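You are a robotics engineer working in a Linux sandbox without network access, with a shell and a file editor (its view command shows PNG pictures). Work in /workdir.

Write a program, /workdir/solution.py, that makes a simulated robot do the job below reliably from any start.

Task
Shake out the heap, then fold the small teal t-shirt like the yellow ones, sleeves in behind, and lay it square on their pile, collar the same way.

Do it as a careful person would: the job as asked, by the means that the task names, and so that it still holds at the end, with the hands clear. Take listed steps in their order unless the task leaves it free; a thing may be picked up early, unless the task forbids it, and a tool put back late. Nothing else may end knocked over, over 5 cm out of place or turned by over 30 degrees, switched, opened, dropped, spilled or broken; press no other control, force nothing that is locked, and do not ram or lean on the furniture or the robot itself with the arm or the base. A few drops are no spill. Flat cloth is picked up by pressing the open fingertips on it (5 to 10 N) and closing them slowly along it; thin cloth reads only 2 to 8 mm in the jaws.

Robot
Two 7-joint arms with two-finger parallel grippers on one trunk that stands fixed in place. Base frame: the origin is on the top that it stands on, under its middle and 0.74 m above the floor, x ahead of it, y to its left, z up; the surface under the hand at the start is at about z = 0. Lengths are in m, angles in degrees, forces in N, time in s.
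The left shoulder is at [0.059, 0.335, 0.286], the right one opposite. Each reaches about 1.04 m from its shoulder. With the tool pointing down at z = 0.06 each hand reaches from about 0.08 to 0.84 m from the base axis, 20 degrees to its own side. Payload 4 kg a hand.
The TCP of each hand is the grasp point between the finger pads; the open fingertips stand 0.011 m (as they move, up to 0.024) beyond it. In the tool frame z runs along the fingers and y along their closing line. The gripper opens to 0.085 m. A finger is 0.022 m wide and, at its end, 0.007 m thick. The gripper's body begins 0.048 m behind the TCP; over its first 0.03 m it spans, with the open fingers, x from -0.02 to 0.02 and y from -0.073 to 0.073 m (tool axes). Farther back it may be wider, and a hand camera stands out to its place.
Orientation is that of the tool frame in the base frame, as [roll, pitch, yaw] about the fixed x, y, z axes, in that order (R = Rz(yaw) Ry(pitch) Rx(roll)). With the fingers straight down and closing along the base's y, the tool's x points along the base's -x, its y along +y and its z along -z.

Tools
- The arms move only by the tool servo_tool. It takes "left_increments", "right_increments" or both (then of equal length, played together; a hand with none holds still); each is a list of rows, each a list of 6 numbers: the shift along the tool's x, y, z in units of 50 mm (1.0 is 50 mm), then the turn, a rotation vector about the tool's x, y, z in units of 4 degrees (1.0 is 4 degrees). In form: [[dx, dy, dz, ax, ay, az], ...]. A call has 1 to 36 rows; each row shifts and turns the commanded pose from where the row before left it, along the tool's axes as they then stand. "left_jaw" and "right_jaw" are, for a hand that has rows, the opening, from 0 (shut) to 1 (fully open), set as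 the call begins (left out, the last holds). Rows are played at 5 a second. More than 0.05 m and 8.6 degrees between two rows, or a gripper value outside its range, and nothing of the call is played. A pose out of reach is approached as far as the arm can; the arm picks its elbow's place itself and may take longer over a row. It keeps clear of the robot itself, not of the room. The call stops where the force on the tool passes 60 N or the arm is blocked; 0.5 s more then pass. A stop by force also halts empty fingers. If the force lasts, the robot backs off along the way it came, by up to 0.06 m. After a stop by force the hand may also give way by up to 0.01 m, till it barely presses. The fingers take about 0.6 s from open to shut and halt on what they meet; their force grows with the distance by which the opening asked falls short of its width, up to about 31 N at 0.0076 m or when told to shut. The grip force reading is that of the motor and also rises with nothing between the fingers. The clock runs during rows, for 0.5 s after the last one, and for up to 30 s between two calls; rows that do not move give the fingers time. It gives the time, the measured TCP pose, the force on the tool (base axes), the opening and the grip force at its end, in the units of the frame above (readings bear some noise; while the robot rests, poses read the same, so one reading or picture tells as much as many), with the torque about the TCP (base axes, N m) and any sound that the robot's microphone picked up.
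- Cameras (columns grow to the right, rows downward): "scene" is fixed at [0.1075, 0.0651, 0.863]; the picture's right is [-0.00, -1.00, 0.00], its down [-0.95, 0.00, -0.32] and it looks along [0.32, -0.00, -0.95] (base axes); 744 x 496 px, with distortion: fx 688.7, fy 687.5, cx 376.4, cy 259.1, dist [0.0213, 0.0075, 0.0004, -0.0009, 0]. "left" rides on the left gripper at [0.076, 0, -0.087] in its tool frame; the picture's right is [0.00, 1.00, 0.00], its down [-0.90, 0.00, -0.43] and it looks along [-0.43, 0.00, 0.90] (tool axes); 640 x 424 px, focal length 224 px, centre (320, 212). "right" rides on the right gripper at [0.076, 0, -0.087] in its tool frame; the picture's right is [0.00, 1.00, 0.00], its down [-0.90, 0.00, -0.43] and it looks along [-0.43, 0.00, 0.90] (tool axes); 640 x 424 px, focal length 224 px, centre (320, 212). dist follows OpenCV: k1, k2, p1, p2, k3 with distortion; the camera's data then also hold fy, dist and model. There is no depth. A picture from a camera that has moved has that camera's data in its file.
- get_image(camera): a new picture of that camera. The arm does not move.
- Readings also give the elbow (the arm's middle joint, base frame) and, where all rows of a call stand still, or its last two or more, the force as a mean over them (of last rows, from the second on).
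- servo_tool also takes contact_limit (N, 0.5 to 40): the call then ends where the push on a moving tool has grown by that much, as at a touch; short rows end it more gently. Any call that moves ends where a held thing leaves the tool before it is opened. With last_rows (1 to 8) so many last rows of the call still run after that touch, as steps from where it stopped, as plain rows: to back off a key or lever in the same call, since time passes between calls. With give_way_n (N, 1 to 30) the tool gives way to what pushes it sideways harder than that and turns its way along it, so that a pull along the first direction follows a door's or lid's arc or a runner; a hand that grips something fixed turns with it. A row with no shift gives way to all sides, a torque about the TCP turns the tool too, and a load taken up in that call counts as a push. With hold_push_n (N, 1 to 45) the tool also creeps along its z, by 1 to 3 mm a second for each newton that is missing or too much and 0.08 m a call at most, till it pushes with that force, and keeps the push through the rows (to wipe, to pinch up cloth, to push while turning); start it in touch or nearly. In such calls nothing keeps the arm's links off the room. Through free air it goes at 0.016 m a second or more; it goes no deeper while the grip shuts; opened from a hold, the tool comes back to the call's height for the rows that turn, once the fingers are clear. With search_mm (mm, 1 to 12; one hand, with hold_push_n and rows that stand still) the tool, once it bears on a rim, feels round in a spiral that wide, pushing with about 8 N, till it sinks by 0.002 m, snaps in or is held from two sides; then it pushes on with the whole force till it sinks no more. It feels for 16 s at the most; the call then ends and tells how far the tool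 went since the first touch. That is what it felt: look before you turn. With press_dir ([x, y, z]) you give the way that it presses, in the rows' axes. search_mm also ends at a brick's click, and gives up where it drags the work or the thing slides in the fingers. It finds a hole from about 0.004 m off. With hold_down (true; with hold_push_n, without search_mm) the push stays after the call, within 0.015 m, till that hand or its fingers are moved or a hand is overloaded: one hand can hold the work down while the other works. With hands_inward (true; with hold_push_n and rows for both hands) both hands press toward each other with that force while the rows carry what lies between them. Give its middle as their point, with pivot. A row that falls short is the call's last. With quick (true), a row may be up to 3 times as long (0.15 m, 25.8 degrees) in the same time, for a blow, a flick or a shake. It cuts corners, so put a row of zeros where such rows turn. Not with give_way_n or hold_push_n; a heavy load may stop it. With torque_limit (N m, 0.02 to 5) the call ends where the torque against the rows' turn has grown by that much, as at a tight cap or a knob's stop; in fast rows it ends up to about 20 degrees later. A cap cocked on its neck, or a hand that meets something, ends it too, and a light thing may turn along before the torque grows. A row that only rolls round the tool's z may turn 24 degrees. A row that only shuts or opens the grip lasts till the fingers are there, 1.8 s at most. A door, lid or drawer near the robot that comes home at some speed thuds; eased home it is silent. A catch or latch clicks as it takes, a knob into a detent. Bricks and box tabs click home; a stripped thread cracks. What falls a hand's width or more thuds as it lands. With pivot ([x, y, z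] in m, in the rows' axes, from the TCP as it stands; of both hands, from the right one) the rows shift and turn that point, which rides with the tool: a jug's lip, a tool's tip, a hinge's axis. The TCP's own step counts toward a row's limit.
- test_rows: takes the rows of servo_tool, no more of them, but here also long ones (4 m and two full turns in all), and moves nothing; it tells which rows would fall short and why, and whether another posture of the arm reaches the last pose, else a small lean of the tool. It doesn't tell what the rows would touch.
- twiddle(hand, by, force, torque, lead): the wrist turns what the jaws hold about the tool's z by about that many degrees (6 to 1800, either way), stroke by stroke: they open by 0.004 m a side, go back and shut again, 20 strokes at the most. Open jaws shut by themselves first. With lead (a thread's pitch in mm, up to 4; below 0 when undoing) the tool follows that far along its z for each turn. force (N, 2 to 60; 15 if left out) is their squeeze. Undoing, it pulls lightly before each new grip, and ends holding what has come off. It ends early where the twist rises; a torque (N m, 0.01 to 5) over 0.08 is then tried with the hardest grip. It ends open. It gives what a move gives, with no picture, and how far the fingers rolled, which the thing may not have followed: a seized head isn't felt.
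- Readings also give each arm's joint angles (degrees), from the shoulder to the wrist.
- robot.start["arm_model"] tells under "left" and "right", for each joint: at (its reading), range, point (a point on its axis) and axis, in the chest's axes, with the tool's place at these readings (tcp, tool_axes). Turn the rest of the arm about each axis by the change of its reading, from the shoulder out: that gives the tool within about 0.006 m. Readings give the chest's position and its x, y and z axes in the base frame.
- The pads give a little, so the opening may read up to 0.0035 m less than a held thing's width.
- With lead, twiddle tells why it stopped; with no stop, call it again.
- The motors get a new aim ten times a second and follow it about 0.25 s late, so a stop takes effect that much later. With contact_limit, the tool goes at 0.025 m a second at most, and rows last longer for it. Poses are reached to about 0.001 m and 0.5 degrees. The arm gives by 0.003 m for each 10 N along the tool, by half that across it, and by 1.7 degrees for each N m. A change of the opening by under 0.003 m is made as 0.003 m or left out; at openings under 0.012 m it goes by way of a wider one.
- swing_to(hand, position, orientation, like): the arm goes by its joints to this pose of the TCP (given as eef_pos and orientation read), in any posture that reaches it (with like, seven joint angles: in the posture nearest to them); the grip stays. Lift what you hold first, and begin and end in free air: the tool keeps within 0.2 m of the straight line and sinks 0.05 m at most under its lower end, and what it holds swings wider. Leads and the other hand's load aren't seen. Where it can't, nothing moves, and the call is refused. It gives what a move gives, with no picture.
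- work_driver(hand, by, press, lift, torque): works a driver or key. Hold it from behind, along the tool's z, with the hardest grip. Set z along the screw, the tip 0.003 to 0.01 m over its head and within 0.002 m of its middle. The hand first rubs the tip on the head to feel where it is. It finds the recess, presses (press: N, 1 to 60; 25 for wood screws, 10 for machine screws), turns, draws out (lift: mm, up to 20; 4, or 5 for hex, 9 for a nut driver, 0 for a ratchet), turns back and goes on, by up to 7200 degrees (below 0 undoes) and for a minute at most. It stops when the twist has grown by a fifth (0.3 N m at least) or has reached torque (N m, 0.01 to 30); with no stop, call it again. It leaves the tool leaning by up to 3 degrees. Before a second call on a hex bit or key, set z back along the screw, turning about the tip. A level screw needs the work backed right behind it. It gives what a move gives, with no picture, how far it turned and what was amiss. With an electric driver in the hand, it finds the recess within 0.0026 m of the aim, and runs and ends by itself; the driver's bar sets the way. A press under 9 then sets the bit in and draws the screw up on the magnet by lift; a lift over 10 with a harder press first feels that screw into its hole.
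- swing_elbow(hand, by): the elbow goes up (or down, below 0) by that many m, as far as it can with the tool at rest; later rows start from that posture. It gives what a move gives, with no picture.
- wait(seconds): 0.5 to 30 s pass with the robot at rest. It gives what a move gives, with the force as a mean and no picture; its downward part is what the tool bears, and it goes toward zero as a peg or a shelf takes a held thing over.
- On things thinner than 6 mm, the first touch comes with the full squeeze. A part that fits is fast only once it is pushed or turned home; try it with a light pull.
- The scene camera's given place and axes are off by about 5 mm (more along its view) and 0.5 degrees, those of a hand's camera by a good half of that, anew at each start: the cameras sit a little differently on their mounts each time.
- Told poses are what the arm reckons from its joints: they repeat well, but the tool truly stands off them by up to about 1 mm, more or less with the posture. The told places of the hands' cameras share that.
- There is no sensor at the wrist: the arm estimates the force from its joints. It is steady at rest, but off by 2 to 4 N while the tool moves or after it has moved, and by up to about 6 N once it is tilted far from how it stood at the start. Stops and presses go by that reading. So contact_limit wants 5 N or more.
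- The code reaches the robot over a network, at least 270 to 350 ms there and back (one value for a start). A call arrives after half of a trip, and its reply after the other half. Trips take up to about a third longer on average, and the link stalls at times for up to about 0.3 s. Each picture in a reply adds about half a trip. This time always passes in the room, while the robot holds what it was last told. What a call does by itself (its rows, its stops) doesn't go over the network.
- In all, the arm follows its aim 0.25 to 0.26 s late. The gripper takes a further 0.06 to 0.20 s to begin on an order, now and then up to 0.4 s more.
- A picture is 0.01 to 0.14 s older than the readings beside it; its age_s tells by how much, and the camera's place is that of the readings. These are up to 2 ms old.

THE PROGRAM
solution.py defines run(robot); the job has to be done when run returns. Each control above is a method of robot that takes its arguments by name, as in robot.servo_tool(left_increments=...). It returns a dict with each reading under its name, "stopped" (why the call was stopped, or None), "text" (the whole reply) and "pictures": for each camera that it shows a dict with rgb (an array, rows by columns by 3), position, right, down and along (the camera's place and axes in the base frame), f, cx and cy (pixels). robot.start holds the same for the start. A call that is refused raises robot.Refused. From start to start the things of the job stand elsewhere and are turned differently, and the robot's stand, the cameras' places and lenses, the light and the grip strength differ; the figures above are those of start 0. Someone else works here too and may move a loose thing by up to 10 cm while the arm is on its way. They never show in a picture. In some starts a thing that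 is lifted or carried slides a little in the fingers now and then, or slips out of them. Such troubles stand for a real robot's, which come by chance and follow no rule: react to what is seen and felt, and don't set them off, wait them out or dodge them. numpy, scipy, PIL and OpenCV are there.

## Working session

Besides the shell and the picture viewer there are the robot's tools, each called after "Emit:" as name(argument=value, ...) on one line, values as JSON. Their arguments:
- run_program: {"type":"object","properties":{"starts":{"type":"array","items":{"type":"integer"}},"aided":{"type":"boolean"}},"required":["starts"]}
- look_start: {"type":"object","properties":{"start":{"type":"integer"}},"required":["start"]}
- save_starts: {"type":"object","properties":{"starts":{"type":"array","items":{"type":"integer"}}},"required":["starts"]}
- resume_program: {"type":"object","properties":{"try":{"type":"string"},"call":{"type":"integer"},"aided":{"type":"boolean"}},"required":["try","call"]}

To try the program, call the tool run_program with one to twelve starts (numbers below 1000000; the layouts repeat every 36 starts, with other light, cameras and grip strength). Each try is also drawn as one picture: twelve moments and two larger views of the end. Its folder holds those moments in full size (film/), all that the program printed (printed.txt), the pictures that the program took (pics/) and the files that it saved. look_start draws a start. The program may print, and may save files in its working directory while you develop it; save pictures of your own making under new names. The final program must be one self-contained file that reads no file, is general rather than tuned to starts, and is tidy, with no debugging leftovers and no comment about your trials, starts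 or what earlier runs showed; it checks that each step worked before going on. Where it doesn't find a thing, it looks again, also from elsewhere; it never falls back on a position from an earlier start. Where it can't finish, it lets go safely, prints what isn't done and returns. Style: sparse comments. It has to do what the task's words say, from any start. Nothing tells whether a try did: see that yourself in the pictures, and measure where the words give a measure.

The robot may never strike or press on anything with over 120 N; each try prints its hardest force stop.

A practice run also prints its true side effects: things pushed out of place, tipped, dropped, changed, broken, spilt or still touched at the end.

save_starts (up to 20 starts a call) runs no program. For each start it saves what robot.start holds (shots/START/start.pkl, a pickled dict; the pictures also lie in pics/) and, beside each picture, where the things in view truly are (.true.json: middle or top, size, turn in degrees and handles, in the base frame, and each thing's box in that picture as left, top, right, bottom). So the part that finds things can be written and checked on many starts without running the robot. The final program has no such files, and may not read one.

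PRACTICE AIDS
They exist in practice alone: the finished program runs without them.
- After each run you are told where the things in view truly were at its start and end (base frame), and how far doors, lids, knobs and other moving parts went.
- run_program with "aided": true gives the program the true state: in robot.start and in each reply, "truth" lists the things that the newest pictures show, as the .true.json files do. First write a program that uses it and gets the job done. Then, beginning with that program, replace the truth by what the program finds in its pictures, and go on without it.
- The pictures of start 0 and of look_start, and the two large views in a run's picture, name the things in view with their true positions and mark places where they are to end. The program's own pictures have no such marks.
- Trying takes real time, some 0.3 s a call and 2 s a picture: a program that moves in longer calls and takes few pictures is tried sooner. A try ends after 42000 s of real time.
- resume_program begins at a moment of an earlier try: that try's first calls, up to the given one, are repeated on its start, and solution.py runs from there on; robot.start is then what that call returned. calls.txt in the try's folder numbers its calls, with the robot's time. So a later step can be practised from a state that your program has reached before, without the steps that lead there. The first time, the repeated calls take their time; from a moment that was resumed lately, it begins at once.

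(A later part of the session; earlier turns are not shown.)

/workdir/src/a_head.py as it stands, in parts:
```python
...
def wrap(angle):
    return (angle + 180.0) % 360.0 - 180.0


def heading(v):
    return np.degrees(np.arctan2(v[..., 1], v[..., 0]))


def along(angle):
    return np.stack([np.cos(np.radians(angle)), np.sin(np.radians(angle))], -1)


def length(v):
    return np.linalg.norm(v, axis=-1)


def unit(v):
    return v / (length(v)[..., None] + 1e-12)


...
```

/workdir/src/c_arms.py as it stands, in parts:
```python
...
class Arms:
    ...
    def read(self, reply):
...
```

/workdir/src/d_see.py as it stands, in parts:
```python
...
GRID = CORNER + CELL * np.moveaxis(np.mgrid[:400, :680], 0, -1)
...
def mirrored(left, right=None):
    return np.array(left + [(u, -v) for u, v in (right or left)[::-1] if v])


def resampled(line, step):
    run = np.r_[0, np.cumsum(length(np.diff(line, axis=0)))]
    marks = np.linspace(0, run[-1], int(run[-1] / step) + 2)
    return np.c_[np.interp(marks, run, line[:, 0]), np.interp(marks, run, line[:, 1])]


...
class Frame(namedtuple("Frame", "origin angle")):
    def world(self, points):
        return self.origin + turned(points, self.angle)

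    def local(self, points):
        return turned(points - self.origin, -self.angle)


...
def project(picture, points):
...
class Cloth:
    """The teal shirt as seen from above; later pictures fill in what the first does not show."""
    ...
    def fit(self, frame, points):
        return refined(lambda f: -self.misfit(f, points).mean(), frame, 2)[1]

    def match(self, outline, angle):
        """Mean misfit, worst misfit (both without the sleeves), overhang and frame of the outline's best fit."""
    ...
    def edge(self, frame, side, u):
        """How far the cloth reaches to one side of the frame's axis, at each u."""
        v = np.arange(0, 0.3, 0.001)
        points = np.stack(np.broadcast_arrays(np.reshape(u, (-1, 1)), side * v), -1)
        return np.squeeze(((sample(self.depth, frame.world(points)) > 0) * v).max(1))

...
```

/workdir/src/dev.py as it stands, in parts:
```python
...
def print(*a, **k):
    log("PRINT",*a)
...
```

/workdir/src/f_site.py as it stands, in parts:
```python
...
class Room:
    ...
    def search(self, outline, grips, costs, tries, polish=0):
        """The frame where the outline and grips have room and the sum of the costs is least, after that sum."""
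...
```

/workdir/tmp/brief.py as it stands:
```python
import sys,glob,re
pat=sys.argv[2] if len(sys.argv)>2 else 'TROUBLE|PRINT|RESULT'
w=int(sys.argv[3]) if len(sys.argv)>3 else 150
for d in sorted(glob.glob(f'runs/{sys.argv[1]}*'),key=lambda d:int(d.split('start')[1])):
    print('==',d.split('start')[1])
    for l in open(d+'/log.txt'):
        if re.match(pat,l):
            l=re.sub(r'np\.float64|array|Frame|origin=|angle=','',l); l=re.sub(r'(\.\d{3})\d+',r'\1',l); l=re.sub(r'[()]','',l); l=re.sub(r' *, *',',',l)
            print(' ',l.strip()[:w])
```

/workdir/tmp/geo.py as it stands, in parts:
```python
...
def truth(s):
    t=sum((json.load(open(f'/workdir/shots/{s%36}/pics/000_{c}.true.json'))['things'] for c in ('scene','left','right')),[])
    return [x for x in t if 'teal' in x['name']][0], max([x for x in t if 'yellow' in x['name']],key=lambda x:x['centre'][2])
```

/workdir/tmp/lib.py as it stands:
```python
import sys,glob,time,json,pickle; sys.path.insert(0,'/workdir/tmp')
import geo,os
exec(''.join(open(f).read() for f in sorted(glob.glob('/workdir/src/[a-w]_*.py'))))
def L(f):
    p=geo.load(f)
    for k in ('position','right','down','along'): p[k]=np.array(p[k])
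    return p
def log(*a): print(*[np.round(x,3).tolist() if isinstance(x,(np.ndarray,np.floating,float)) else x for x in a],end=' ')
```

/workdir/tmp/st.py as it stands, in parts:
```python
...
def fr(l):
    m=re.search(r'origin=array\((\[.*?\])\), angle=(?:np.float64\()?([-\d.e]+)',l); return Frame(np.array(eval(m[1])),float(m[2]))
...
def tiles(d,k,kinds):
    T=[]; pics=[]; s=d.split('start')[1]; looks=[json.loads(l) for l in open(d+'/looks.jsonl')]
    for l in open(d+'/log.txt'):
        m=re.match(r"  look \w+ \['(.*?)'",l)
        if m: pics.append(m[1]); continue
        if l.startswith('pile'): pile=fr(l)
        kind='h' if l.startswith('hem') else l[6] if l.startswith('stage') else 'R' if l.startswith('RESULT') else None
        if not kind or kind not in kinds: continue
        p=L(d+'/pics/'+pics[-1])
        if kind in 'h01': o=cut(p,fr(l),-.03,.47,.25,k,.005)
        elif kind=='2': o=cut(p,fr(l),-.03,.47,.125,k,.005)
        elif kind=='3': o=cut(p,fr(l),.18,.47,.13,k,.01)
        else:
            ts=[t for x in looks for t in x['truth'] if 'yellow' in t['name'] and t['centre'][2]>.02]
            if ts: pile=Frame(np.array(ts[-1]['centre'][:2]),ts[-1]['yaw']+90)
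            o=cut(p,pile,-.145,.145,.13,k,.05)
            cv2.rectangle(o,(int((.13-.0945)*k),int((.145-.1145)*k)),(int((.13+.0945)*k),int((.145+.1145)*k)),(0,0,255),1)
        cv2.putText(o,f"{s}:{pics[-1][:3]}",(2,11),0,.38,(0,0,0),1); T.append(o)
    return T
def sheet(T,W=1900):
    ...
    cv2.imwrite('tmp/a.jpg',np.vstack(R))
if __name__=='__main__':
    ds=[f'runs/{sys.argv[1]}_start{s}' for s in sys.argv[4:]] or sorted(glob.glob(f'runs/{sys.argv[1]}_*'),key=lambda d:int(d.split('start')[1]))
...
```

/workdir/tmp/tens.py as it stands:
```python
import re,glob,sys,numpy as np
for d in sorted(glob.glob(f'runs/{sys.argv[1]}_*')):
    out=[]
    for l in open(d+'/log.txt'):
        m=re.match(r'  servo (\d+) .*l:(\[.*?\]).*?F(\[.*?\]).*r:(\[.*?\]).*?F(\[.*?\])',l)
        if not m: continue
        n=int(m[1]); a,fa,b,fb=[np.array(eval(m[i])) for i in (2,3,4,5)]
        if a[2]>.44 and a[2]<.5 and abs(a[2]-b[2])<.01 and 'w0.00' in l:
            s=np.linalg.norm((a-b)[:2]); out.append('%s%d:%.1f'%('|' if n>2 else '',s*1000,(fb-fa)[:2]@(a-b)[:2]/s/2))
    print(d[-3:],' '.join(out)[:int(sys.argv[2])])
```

View /workdir/tmp/a.jpg

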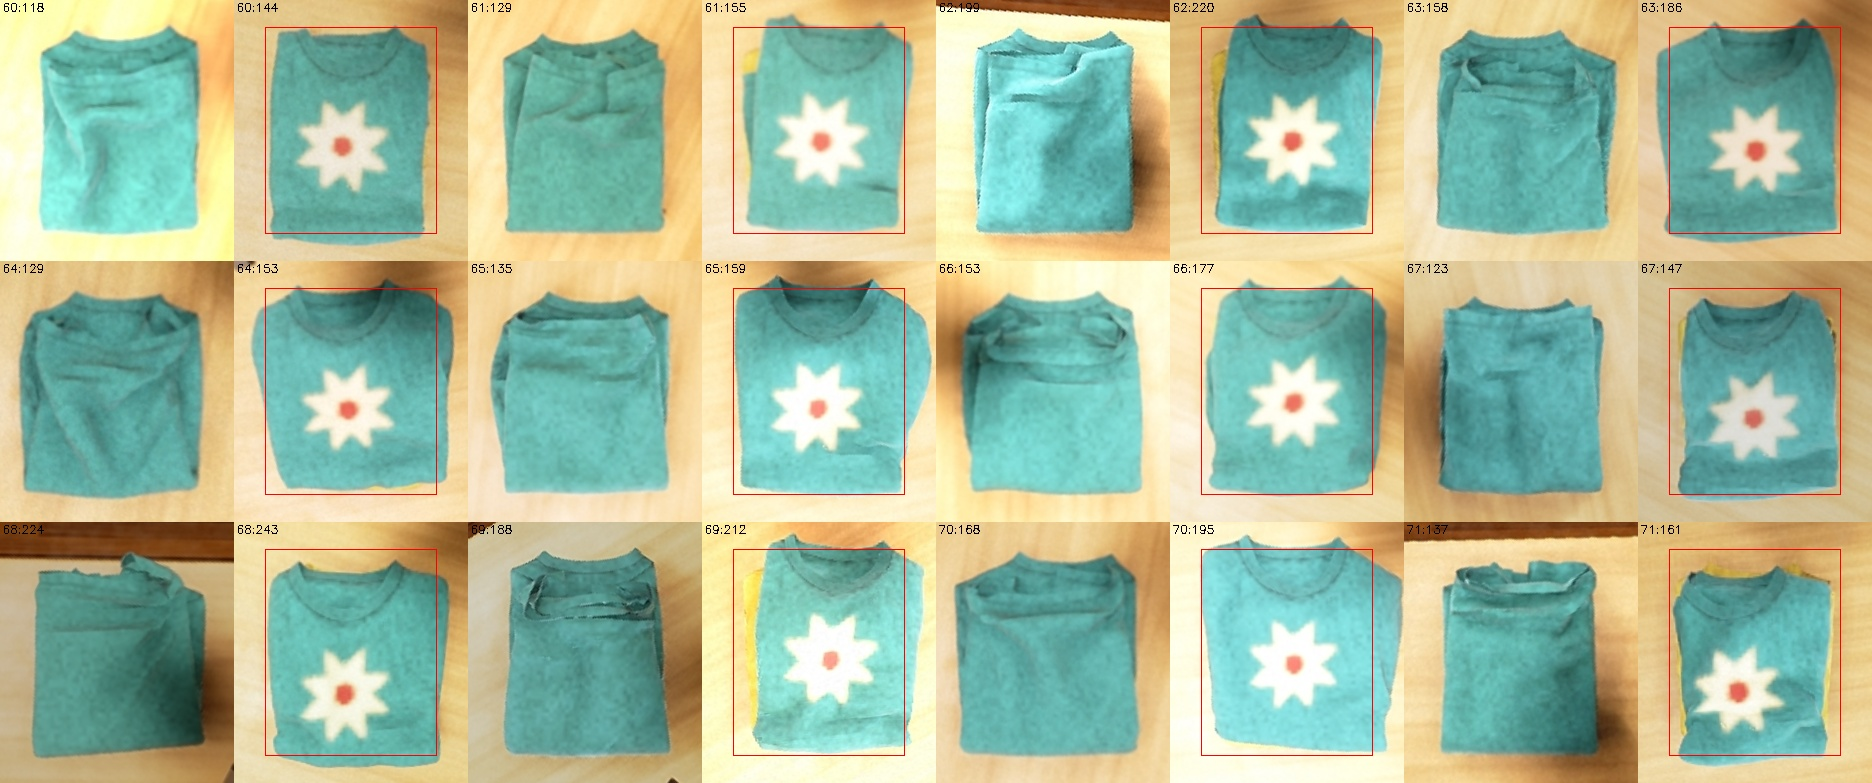

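```bash
cd /workdir && python tmp/st.py 018 400 h12; python tmp/brief.py 018 'side|stage 2' 200 | sed -E 's/Matchmean=//; s/worst=//; s/overhang=//; s/frame=[^ ]* *\]?,?[-0-9.]*//' | tr '\n' ' ' | sed 's/==/\n/g' | tr -s ' '
```

```text
 60 side 1 0.010,0.147 0.345 0.181 side -1 0.022,0.151 0.35 0.192 stage 2 0.002,0.010,0.008,[0.081,0.087,0.087,0.086] [0.083,0.084,0.087,0.09] 
 61 side 1 0.017,0.147 0.31 0.204 side -1 0.017,0.15 0.35 0.191 stage 2 0.003,0.009,0.007,[0.081,0.085,0.085,0.084] [0.078,0.083,0.083,0.085] 
 62 side 1 0.014,0.149 0.35 0.198 side -1 0.015,0.148 0.34 0.182 stage 2 0.003,0.017,0.017,[0.076,0.086,0.085,0.085] [0.082,0.084,0.083,0.086] 
 63 side 1 0.012,0.139 0.33 0.191 side -1 0.016,0.146 0.35 0.201 stage 2 0.003,0.016,0.016,[0.078,0.091,0.089,0.088] [0.079,0.097,0.101,0.107] 
 64 side 1 0.013,0.144 0.33 0.225 side -1 0.011,0.145 0.345 0.216 stage 2 0.003,0.016,0.008,[0.072,0.094,0.098,0.098] [0.085,0.094,0.093,0.092] 
 65 side 1 0.011,0.148 0.325 0.233 side -1 0.011,0.152 0.35 0.217 stage 2 0.002,0.011,0.011,[0.076,0.094,0.097,0.095] [0.084,0.089,0.091,0.092] 
 66 side 1 0.022,0.142 0.335 0.202 side -1 0.015,0.141 0.35 0.19 stage 2 0.003,0.010,0.008,,-0.209 ],88.963 [0.087,0.098,0.097,0.098] [0.085,0.091,0.092,0.091] 
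 67 side 1 0.018,0.147 0.345 0.18 side -1 0.015,0.145 0.35 0.188 stage 2 0.001,0.008,0.007,,-0.208],74.230 [0.082,0.09,0.088,0.087] [0.081,0.089,0.09,0.089] 
 68 side 1 0.011,0.147 0.33 0.239 side -1 0.011,0.151 0.325 0.254 stage 2 0.003,0.009,0.006,[0.086,0.096,0.094,0.092] [0.086,0.089,0.093,0.096] 
 69 side 1 0.011,0.138 0.345 0.182 side -1 0.013,0.154 0.335 0.188 stage 2 0.002,0.013,0.007,,-0.046],331.988 [0.08,0.086,0.082,0.077] [0.086,0.087,0.088,0.085] 
 70 side 1 0.008,0.145 0.315 0.205 side -1 0.007,0.153 0.335 0.23 stage 2 0.005,0.017,0.017,,-0.044],279.177 [0.086,0.1,0.104,0.108] [0.096,0.089,0.09,0.089] 
 71 side 1 0.021,0.148 0.345 0.192 side -1 0.016,0.148 0.35 0.202 stage 2 0.004,0.013,0.019,,-0.013],356.306 [0.079,0.085,0.082,0.084] [0.083,0.082,0.082,0.08] 
```

View /workdir/tmp/a.jpg

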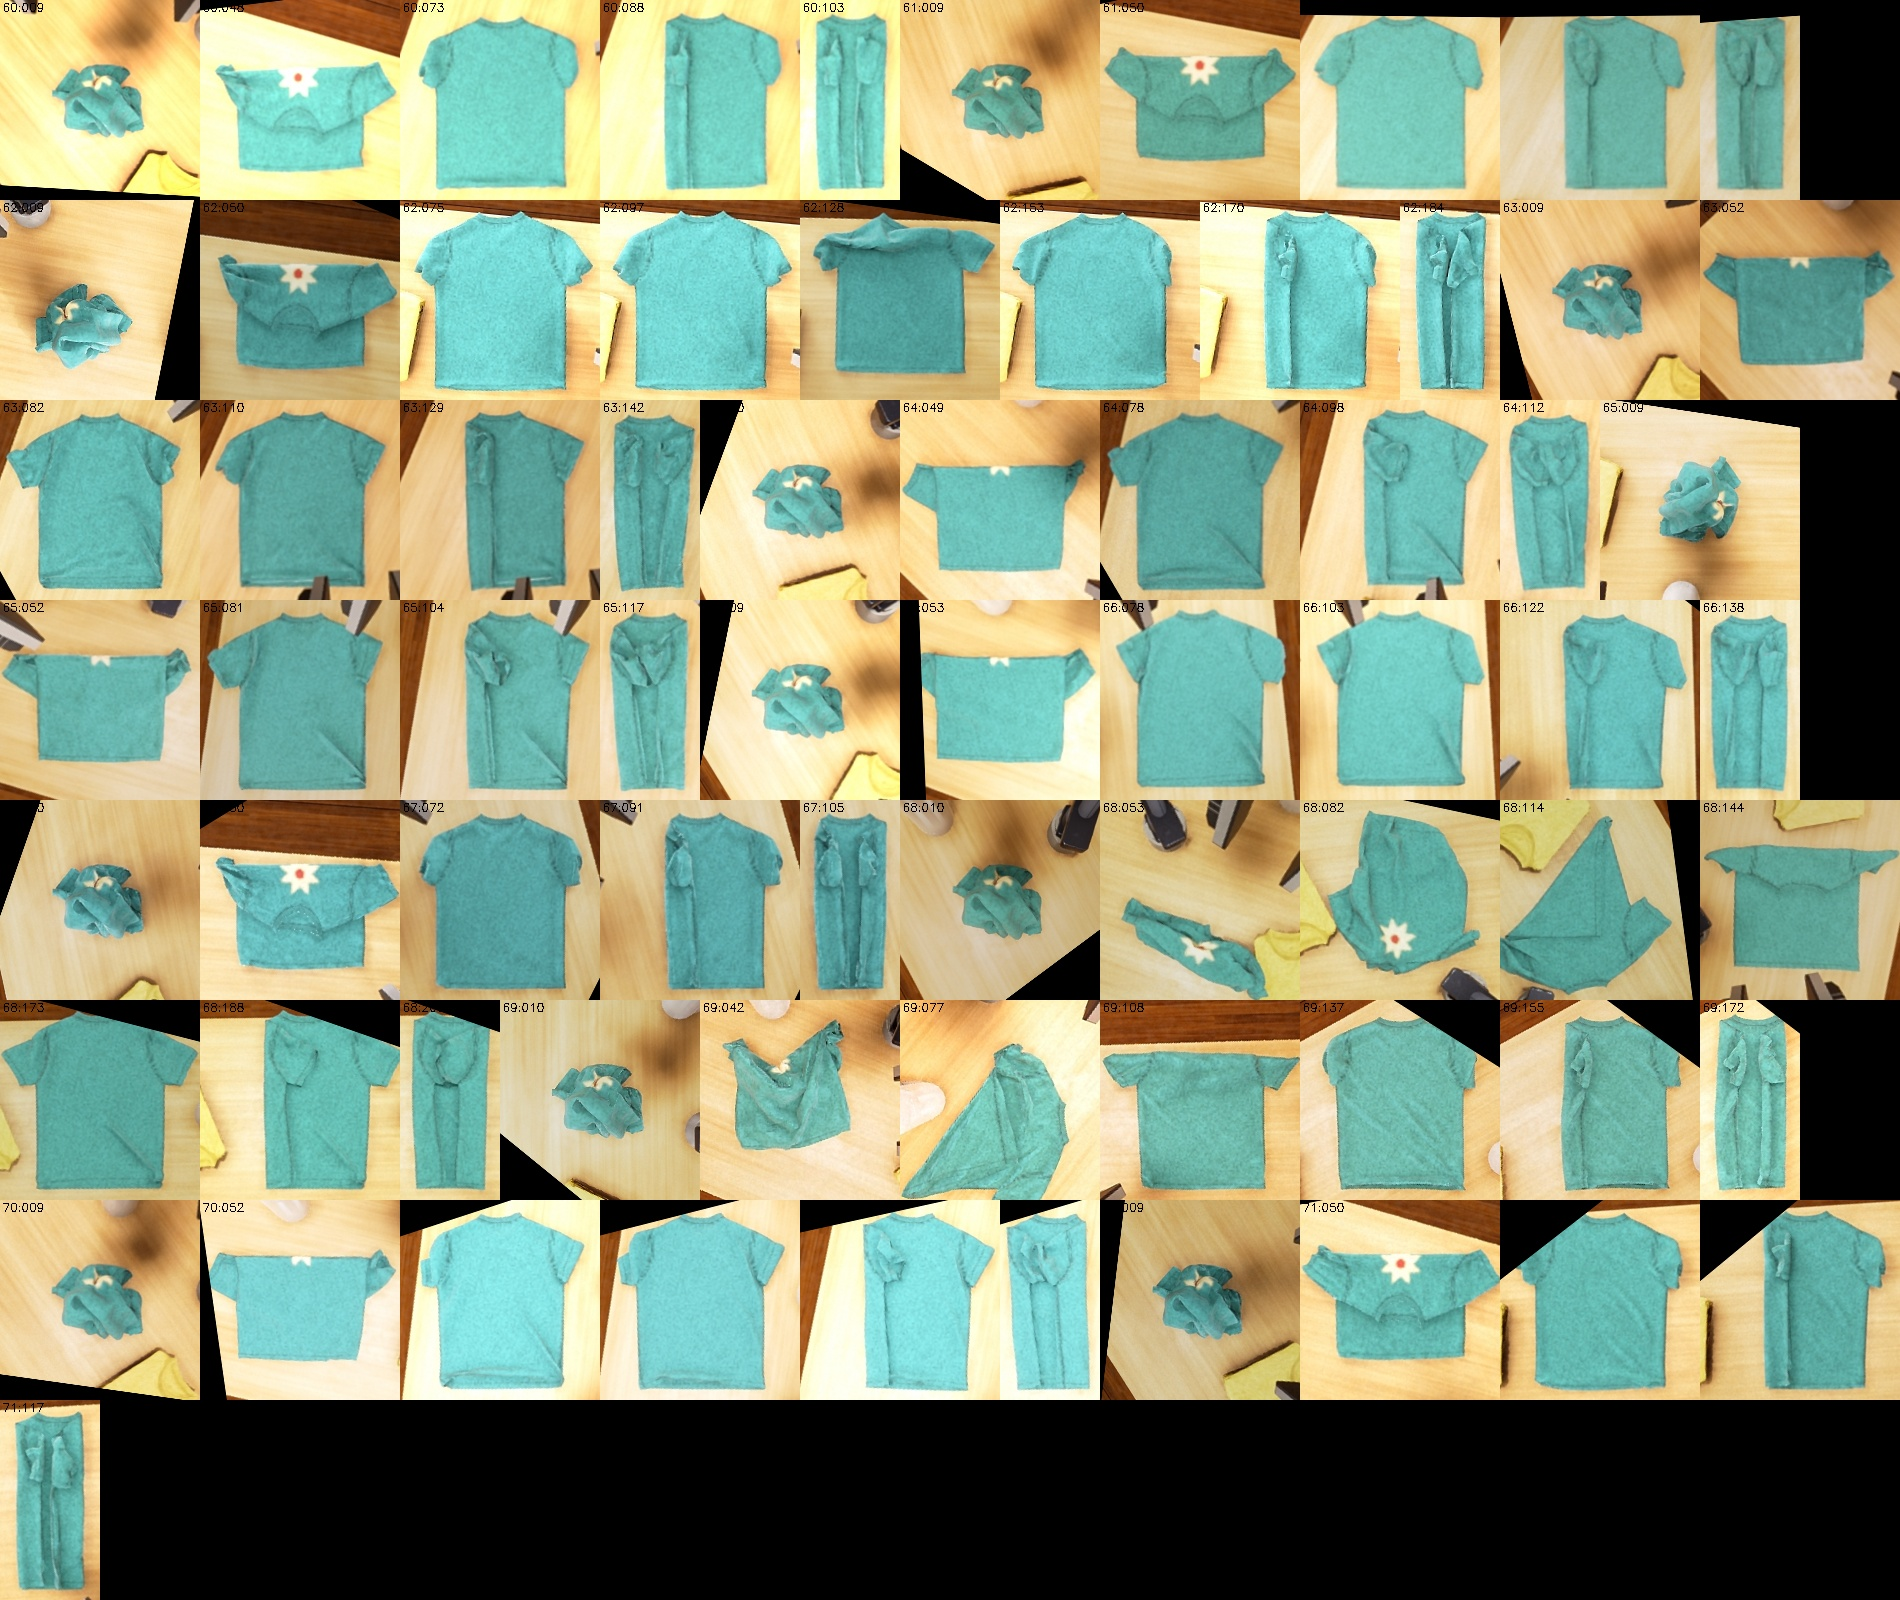

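```bash
cd /workdir && python tmp/st.py 018 1000 2 60 61 63 64 65 66 70; cp tmp/a.jpg tmp/b.jpg; python - <<'E'
import cv2,numpy as np,json
a=cv2.imread('tmp/b.jpg'); f=cv2.imread('runs/018_start67/film.png')[520:]
f=np.pad(f,((0,0),(0,a.shape[1]-f.shape[1]),(0,0))); cv2.imwrite('tmp/a.jpg',np.vstack([a,f]))
for s in range(60,72):
    l=json.loads(open(f'runs/018_start{s}/looks.jsonl').readlines()[-1]); print(s,[t['top_z'] for t in l['truth'] if 'teal' in t['name']],end=' ')
E
echo; grep -B3 -A1 TROUBLE runs/018_start68/log.txt | cut -c1-400; python tmp/brief.py 018 'hem' 60 | sed -E 's/Matchmean=//; s/worst=//; s/,over.*//' | tr '\n' ' ' | sed 's/==/\n/g' | tr -s ' '; echo; python tmp/tens.py 018 150 | tail -4; grep -h -o "row [0-9]*: [^;]*; short by [0-9.]* m and [0-9.]*" runs/018*/log.txt
```

```text
60 [0.081] 61 [0.08] 62 [0.083] 63 [0.08] 64 [0.083] 65 [0.079] 66 [0.083] 67 [0.082] 68 [0.078] 69 [0.084] 70 [0.075] 71 [0.087] 
lay_out 2.334 Frame(origin=array([ 0.39277392, -0.29610674]), angle=135) ('right', 'left') 0.203
carry 43.852
  servo 36   t 66.9 real 142  l:[0.378,0.005,0.198][45,0,0] F[-0.7,0.1,-0.2] w0.004 g43.2 r:[0.078,-0.267,0.216][45,6,-40] F[-2.0,1.6,1.4] w0.0029 g6.0 right hand out of reach, approached as far as the arm can: row 24 (row 24: the arm would meet the robot's body; short by 0.026 m and 7.0 degrees)
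TROUBLE a hand fell short of its aim
lay_out 25.242 Frame(origin=array([ 0.39281986, -0.29614994]), angle=135) ('right', 'left') 0.203

 60 hem 3.78 0.03 0.049,0.05 hem 0.61 0.085 0.030,0.05 hem 0.17 0.137 0.002,0.011 
 61 hem 3.765 0.03 0.049,0.05 hem 0.465 0.088 0.033,0.05 hem 0.236 0.139 0.001,0.006 
 62 hem 3.636 0.032 0.043,0.05 hem 0.475 0.088 0.032,0.05 hem 0.326 0.147 0.003,0.013 hem 0.353 0.147 0.003,0.017 hem 0.238 0.126 0.016,0.045 hem 0.406 0.141 0.003,0.010 
 63 hem 3.846 0.03 0.049,0.05 hem 0.555 0.093 0.033,0.05 hem 0.469 0.136 0.003,0.012 hem 0.376 0.135 0.002,0.008 
 64 hem 3.767 0.029 0.049,0.05 hem 0.525 0.09 0.030,0.05 hem 0.373 0.14 0.002,0.007 
 65 hem 4.021 0.031 0.049,0.05 hem 0.444 0.095 0.032,0.05 hem 0.282 0.143 0.002,0.007 
 66 hem 3.644 0.03 0.049,0.05 hem 0.385 0.093 0.032,0.05 hem 0.505 0.137 0.003,0.010 hem 0.568 0.134 0.003,0.014 
 67 hem 3.759 0.03 0.049,0.05 hem 0.508 0.088 0.032,0.05 hem 0.186 0.14 0.001,0.007 
 68 hem 3.819 0.029 0.049,0.05 hem 4.292 0.037 0.033,0.05 hem 2.174 0.101 0.025,0.05 hem 2.277 0.097 0.027,0.05 hem 0.266 0.104 0.028,0.05 hem 0.262 0.147 0.002,0.013 
 69 hem 3.709 0.03 0.049,0.05 hem 1.72 0.066 0.038,0.05 hem 2.289 0.096 0.025,0.05 hem 0.56 0.115 0.015,0.05 hem 0.409 0.134 0.003,0.011 
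 70 hem 3.87 0.03 0.049,0.05 hem 0.614 0.094 0.033,0.05 hem 0.483 0.137 0.003,0.010 hem 0.29 0.14 0.002,0.008 
 71 hem 3.758 0.03 0.049,0.05 hem 0.351 0.093 0.033,0.05 hem 0.416 0.142 0.002,0.010 
t68 |195:-0.2 215:1.0 236:-0.2 255:1.4 277:0.9 296:1.3 315:-0.1 336:-0.1 355:0.9 374:1.7 395:1.8 415:3.2 405:0.3 |405:0.5 |172:0.0 190:-0.4 211:1.4 228:3.
t69 |201:-0.4 220:0.4 241:0.0 261:2.8 250:0.2 |250:-0.7 |328:-1.0 349:0.0 368:-0.0 387:0.8 407:-0.1 428:0.7 447:1.4 466:1.6 484:2.8 476:1.2 |476:1.1 |372:
t70 |197:0.3 218:0.1 239:-0.2 259:-0.5 279:-0.5 299:-0.2 319:0.4 339:0.6 358:0.8 380:0.5 399:0.4 418:1.9 437:4.1 419:-0.2 |419:0.1 |255:-0.7 273:0.1 294:0
t71 |200:0.8 219:1.6 240:0.6 259:-0.1 279:-0.2 299:0.3 320:-0.0 339:0.1 358:0.1 378:1.1 398:1.6 418:1.5 437:3.3 425:1.9 |424:1.7 |263:0.7 282:0.6 300:0.3
row 2: joint 4 at its end (1 is at the shoulder); short by 0.014 m and 0.0
row 24: the arm would meet the robot's body; short by 0.026 m and 7.0
row 7: joint 6 at its end (1 is at the shoulder); short by 0.028 m and 6.0
row 3: the arm would meet the robot's body; short by 0.025 m and 0.0
```

View /workdir/tmp/a.jpg

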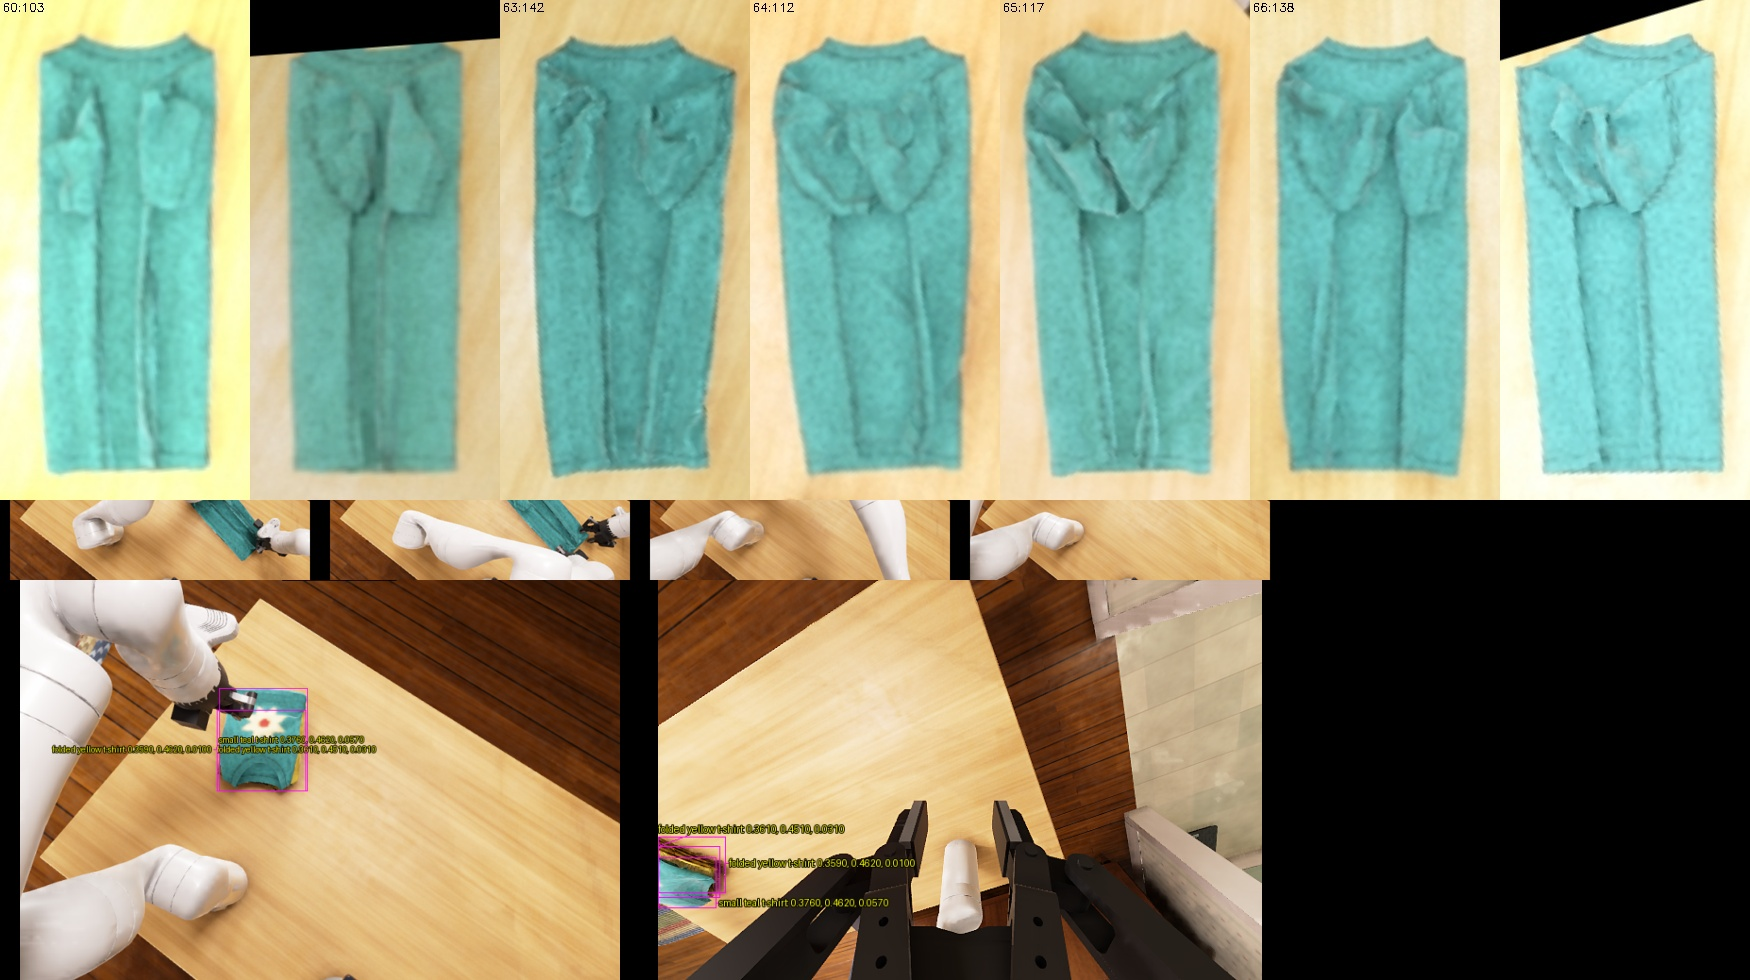

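```bash
cd /workdir && cat > tmp/hang.py <<'E'
exec(open('tmp/st.py').read().split("if __name__")[0])
T=[]
for s in sys.argv[2:]:
    d=f'runs/{sys.argv[1]}_start{s}'; ls=[json.loads(l) for l in open(d+'/looks.jsonl')]
    i=max(i for i,l in enumerate(ls) if l['camera']=='scene'); l=ls[i]
    m=(np.array(l['at']['left'][:3])+l['at']['right'][:3])/2; f=Frame(m[:2],heading(np.array(l['at']['left'][:2])-l['at']['right'][:2])-90)
    for t in l['truth']:
        if 'teal' in t['name']: P=np.array(t['own_corners']+[t['neck']]); print(s,np.round(np.c_[f.local(P[:,:2]),P[:,2]-m[2]]*1000).astype(int).tolist())
    p=L(d+'/pics/'+l['file'][0]); u,v=project(p,m-[0,0,.1]); T.append(cv2.resize(cv2.getRectSubPix(p['rgb'][:,:,::-1].copy(),(280,280),(float(u),float(v))),(310,310)))
sheet(T)
E
python tmp/hang.py 018 60 61 62 63 64 65 66 67 68 69 70 71; grep -A22 "^stack" runs/018_start65/log.txt | grep -v look | cut -c1-210
```

```text
60 [[13, -14, -169], [21, 39, -166], [1, 60, -109], [7, -65, -159], [-20, 0, -217]]
61 [[24, -20, -167], [10, 23, -170], [1, 32, -82], [-6, -30, -105], [-18, -2, -208]]
62 [[32, -12, -170], [15, 25, -171], [-3, 41, -107], [7, -62, -114], [-22, -2, -211]]
63 [[20, -30, -162], [12, 29, -169], [-4, 67, -97], [6, 2, -152], [-16, 20, -216]]
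64 [[14, -85, -191], [19, 81, -174], [3, 19, -135], [18, 22, -154], [-20, 4, -215]]
65 [[24, -35, -176], [19, 46, -170], [9, -1, -114], [20, 12, -143], [-6, -21, -204]]
66 [[13, -38, -165], [4, 52, -169], [5, 6, -145], [3, -52, -109], [-24, 6, -207]]
67 [[15, -16, -163], [17, 55, -186], [-4, 70, -85], [-7, -35, -88], [-17, 6, -196]]
68 [[36, -22, -184], [13, 52, -177], [-12, -33, -120], [14, 30, -106], [-41, 1, -181]]
69 [[10, -5, -164], [21, 57, -171], [18, 72, -99], [-7, -30, -94], [-17, 0, -208]]
70 [[8, -88, -203], [17, 57, -174], [-5, 33, -135], [16, 5, -161], [-25, -6, -215]]
71 [[23, -11, -176], [16, 29, -174], [0, 44, -101], [-12, -25, -57], [-23, -13, -183]]
stack 10.92 ('left', 'right') 0.217 0.07
  servo 8 jaw 0.05 t 251.0 real 2  l:[0.41,0.025,0.131][8,-9,-11] F[2.4,-0.8,-0.1] w0.0504 g0.0 r:[0.272,0.009,0.132][7,21,-7] F[1.7,-1.5,-1.3] w0.0504 g0.0
  servo 2   t 252.4 real 1  l:[0.412,0.027,0.062][8,-9,-11] F[1.4,-0.5,-1.8] w0.0504 g0.0 r:[0.273,0.007,0.061][8,21,-7] F[1.8,1.1,0.0] w0.0504 g0.0
still there left 0.0
still there right 0.0
  servo 3   t 254.9 real 6  l:[0.41,0.026,0.004][8,-9,-11] F[2.0,-2.4,-1.7] w0.0504 g0.3 r:[0.271,0.008,0.004][8,21,-7] F[2.8,-0.2,0.1] w0.0508 g0.3
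  servo 1 jaw 0 t 256.4 real 21  l:[0.411,0.025,0.007][8,-8,-12] F[2.0,-4.2,3.3] w0.0065 g34.3 r:[0.271,0.009,0.006][8,21,-7] F[4.0,-0.5,2.5] w0.0068 g33.3
  servo 42   t 266.6 real 173  l:[0.192,0.683,0.294][75,15,-15] F[1.2,-3.4,-1.6] w0.0061 g34.2 r:[0.155,0.548,0.295][75,-25,48] F[-0.3,-0.4,0.4] w0.0061 g33.8
  elbow left [-44.1, 24.9, 60.2, 87.6, -31.8, 98.3, 30.5] [-84.6, 18.0, -0.7, 86.3, -15.8, 89.2, 10.6] 0.007
  elbow right [66.3, 61.6, -21.7, 28.5, -22.0, 53.6, 12.0] [70.6, 60.4, -1.5, 28.9, -42.8, 56.4, 17.3] 0.008
watch 1.086 1.086 0.003
carry 11.319
  servo 23   t 282.1 real 111  l:[0.404,0.627,0.057][76,-7,-8] F[0.3,-2.5,-0.4] w0.0061 g33.9 r:[0.368,0.492,0.057][76,-5,43] F[-0.2,1.9,2.1] w0.0061 g33.8
  servo 1 jaw 0.04 t 283.6 real 33  l:[0.404,0.627,0.057][76,-7,-8] F[2.8,-1.6,-2.8] w0.04 g0.0 r:[0.369,0.492,0.056][75,-4,43] F[1.6,0.5,0.1] w0.04 g0.0
  servo 6   t 285.6 real 20  l:[0.424,0.622,0.157][76,-7,-8] F[2.1,-1.4,-1.3] w0.04 g0.0 r:[0.388,0.487,0.156][75,-4,43] F[0.8,0.4,0.2] w0.04 g0.0
  servo 16   t 290.5 real 3  l:[0.259,0.537,0.327][46,6,6] F[1.6,-1.6,-2.9] w0.04 g0.1 r:[0.409,-0.489,0.36][-25,0,0] F[2.0,-0.7,-0.3] w0.04 g0.0
RESULT [-0.118, -0.121] [0.121, 0.093] 0.045 True (np.float64(0.008193553930934188), np.float64(0.032534843494312515), np.float64(0.03058308756038596)) [0.004, 0.001] 1.557
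```

View /workdir/tmp/a.jpg

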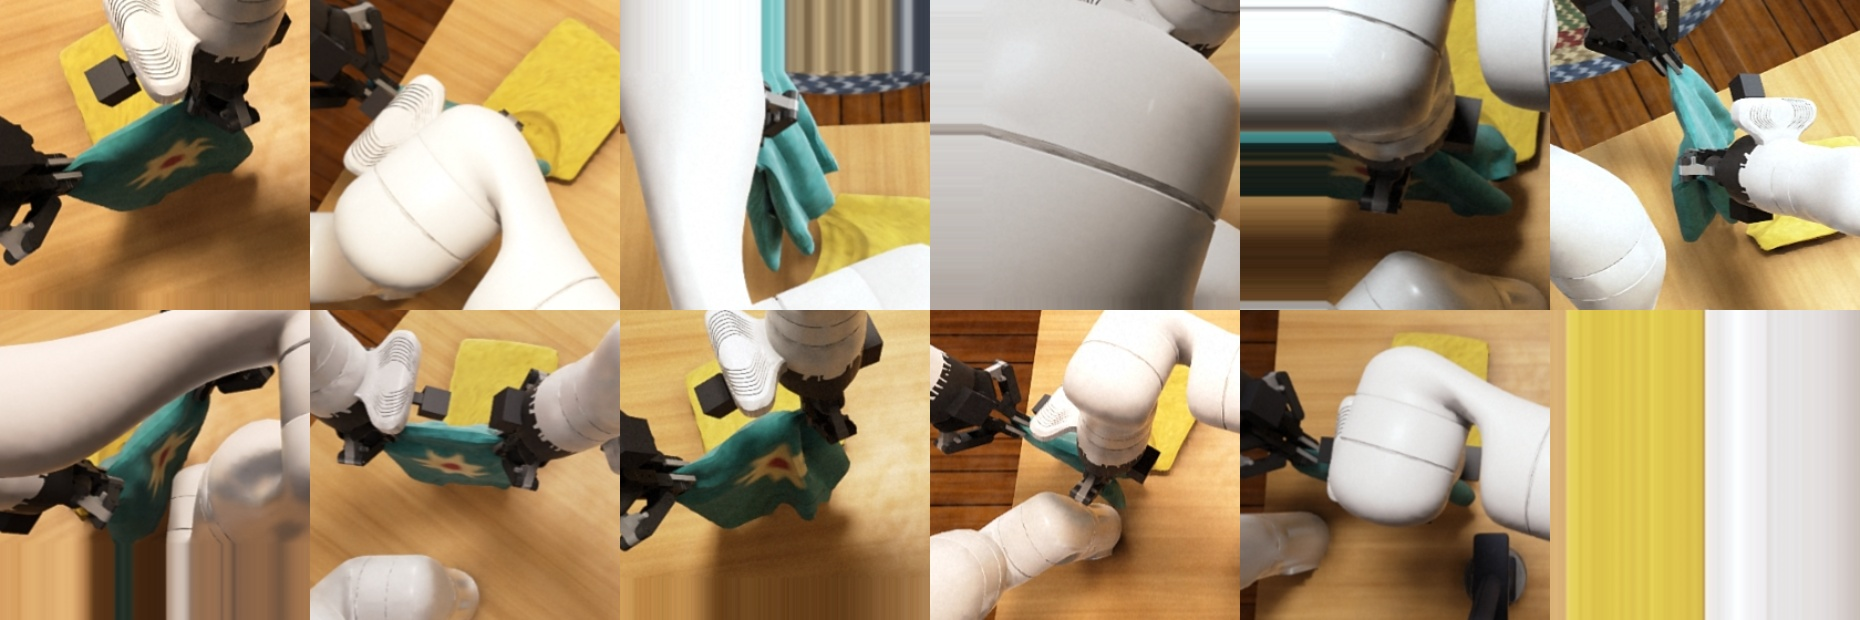

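```bash
cd /workdir && cat > tmp/pl.py <<'E'
exec(open('tmp/st.py').read().split("if __name")[0])
def P(l):
    m=re.search(r'l:(\[.*?\])(\[.*?\]).*? w([\d.]+).*r:(\[.*?\])(\[.*?\]).*? w([\d.]+)',l); return [np.array(eval(m[i])+eval(m[i+1])) for i in (1,4)],[float(m[3]),float(m[6])]
def sl(qs):
    n=unit(qs[0][:2]-qs[1][:2]); return [int(-qs[0][4:]@n),int(qs[1][4:]@n)]
for d in sorted(glob.glob(f'runs/{sys.argv[1]}_*'),key=lambda d:int(d.split('start')[1])):
    s=int(d.split('start')[1]); t=geo.truth(s)[1]; T=Frame(np.array(t['centre'][:2]),t['yaw']+90); ls=open(d+'/log.txt').readlines()
    if not any(l.startswith('stack') for l in ls): continue
    pile=fr([l for l in ls if l.startswith('pile')][-1]); i=max(i for i,l in enumerate(ls) if l.startswith('stack'))
    sv=[l for l in ls[i:] if l.startswith('  servo')]; k=[k for k,l in enumerate(sv) if 'jaw 0 ' in l][0]; g,w=P(sv[k]); k2=[j for j,l in enumerate(sv) if j>k and 'jaw' in l][0]; e,w2=P(sv[k2-1])
    print(s,'pile err',(T.local(pile.origin)*1000).astype(int),'%.1f'%wrap(pile.angle-T.angle),'cost',ls[i].split()[1],'slant',sl(g),sl(e),'tilt',[int(q[4:]@along(T.angle)) for q in e],'end',[(pile.local(q[:2])*1000).astype(int).tolist() for q in e],w,w2)
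E
python tmp/pl.py 018
```

```text
60 pile err [-1  2] 1.1 cost 2.476 slant [19, 9] [20, 19] tilt [4, 5] end [[-91, -65], [-94, 67]] [0.0059, 0.0055] [0.0055, 0.0047]
61 pile err [4 0] 0.7 cost 2.992 slant [19, 10] [20, 19] tilt [4, 4] end [[-88, -63], [-88, 63]] [0.0077, 0.0088] [0.0071, 0.008]
62 pile err [ 3 -2] 1.1 cost 2.589 slant [19, 10] [19, 20] tilt [5, 5] end [[-90, -62], [-90, 61]] [0.0056, 0.0048] [0.0056, 0.0048]
63 pile err [0 3] 1.5 cost 31.136 slant [9, 19] [10, 39] tilt [4, -23] end [[-89, -71], [-90, 72]] [0.007, 0.007] [0.0062, 0.0059]
64 pile err [ 2 -1] 0.6 cost 2.49 slant [19, 9] [20, 20] tilt [5, 5] end [[-89, -67], [-90, 66]] [0.0055, 0.0053] [0.0055, 0.0039]
65 pile err [ 3 -1] 0.3 cost 10.92 slant [9, 20] [9, 40] tilt [4, 15] end [[-87, -69], [-87, 69]] [0.0065, 0.0068] [0.0061, 0.0061]
66 pile err [ 4 -4] 0.4 cost 4.7 slant [10, 19] [10, 19] tilt [5, -10] end [[-88, -68], [-90, 72]] [0.0079, 0.0079] [0.0072, 0.0076]
67 pile err [1 0] 1.2 cost 4.731 slant [10, 19] [9, 29] tilt [4, -24] end [[-85, -66], [-83, 68]] [0.0069, 0.0083] [0.0063, 0.0076]
68 pile err [-2 -1] 1.2 cost 2.61 slant [30, -15] [19, 9] tilt [4, 4] end [[-88, -69], [-87, 72]] [0.0072, 0.0056] [0.0068, 0.0056]
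69 pile err [ 5 -4] 1.1 cost 3.638 slant [30, -14] [19, 9] tilt [4, 5] end [[-92, -70], [-92, 70]] [0.006, 0.0072] [0.006, 0.0065]
70 pile err [ 3 -3] 1.2 cost 3.819 slant [20, 0] [10, 20] tilt [4, 6] end [[-88, -75], [-86, 73]] [0.0064, 0.0044] [0.0059, 0.0035]
71 pile err [0 2] 0.6 cost 2.714 slant [29, 0] [19, 20] tilt [5, 4] end [[-84, -60], [-86, 63]] [0.008, 0.0084] [0.0077, 0.0077]
```

```bash
cd /workdir && cat > tmp/reg.py <<'E'
exec(open('tmp/st.py').read().split("if __name")[0])
def clouds(d):
    pics=[]; out=[]; new=True
    for l in open(d+'/log.txt'):
        m=re.match(r"  look \w+ \['(.*?)'",l)
        if m: pics.append(m[1])
        elif ' jaw ' in l: pics=[]
        elif l.startswith(('hem','stage')):
            out.append((l.split()[1] if l[0]=='s' else 'h',fr(l),[d+'/pics/'+p for p in pics[-2:]]))
    return out
if __name__=='__main__':
  for d in sorted(glob.glob(f'runs/{sys.argv[1]}_*')):
    cs=clouds(d); i=[k for k,c in enumerate(cs) if c[0]=='1'][0]
    C=[(Cloth([L(p) for p in ps],length(GRID-[.3,0])<.7),f) for _,f,ps in cs[i-1:i+2]]; f0=C[0][1]; o=d[-3:]
    neck=resampled(mirrored([(0.414,-0.075),(.42,-.058),(.435,-.047),(.422,0)]),.005)
    for c,f in C:
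        o+=' | '+' '.join(str((c.edge(f0,s,np.array([.03,.23,.33]))*1000).astype(int)) for s in (1,-1))+' n%d'%(f0.local(c.fit(f,neck).world((.422,0)))[1]*1000)
    print(o)
E
python tmp/reg.py 018
```

```text
t60 | [160 160 190] [161 160 190] n3 | [101 103  99] [150 152 184] n16 | [92 92 87] [71 81 87] n-13
t61 | [159 159 197] [159 159 193] n-3 | [99 97 95] [148 156 189] n5 | [90 88 87] [69 80 84] n-11
t62 | [161 163 212] [161 162 178] n6 | [ 95 105 106] [152 153 173] n12 | [86 96 97] [72 73 73] n0
t63 | [153 153 196] [156 156 201] n-3 | [87 92 92] [151 153 195] n5 | [76 86 84] [ 82 101 113] n-3
t64 | [155 157 229] [152 155 197] n2 | [ 97 105 106] [144 148 194] n7 | [ 87 105 110] [70 81 81] n11
t65 | [159 155 236] [161 158 192] n-1 | [ 99 107 110] [148 152 192] n1 | [ 83  97 103] [80 86 91] n-5
t66 | [154 152 199] [153 157 188] n3 | [ 84 100 106] [145 150 183] n13 | [77 92 99] [100  95  91] n4
t67 | [160 159 191] [160 162 201] n3 | [87 94 91] [150 154 196] n10 | [78 86 84] [85 94 94] n-1
t68 | [159 160 246] [156 159 241] n10 | [ 99 107 107] [149 156 241] n10 | [ 89 101 101] [84 83 87] n12
t69 | [151 159 194] [157 157 187] n8 | [102 106 102] [155 150 182] n21 | [88 96 95] [78 76 75] n3
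t70 | [156 161 198] [157 156 199] n-1 | [ 95 108 116] [157 156 202] n1 | [ 88 104 112] [93 83 83] n-2
t71 | [160 160 204] [159 165 200] n-2 | [ 98 102 102] [147 157 193] n11 | [88 94 94] [74 72 70] n0
```

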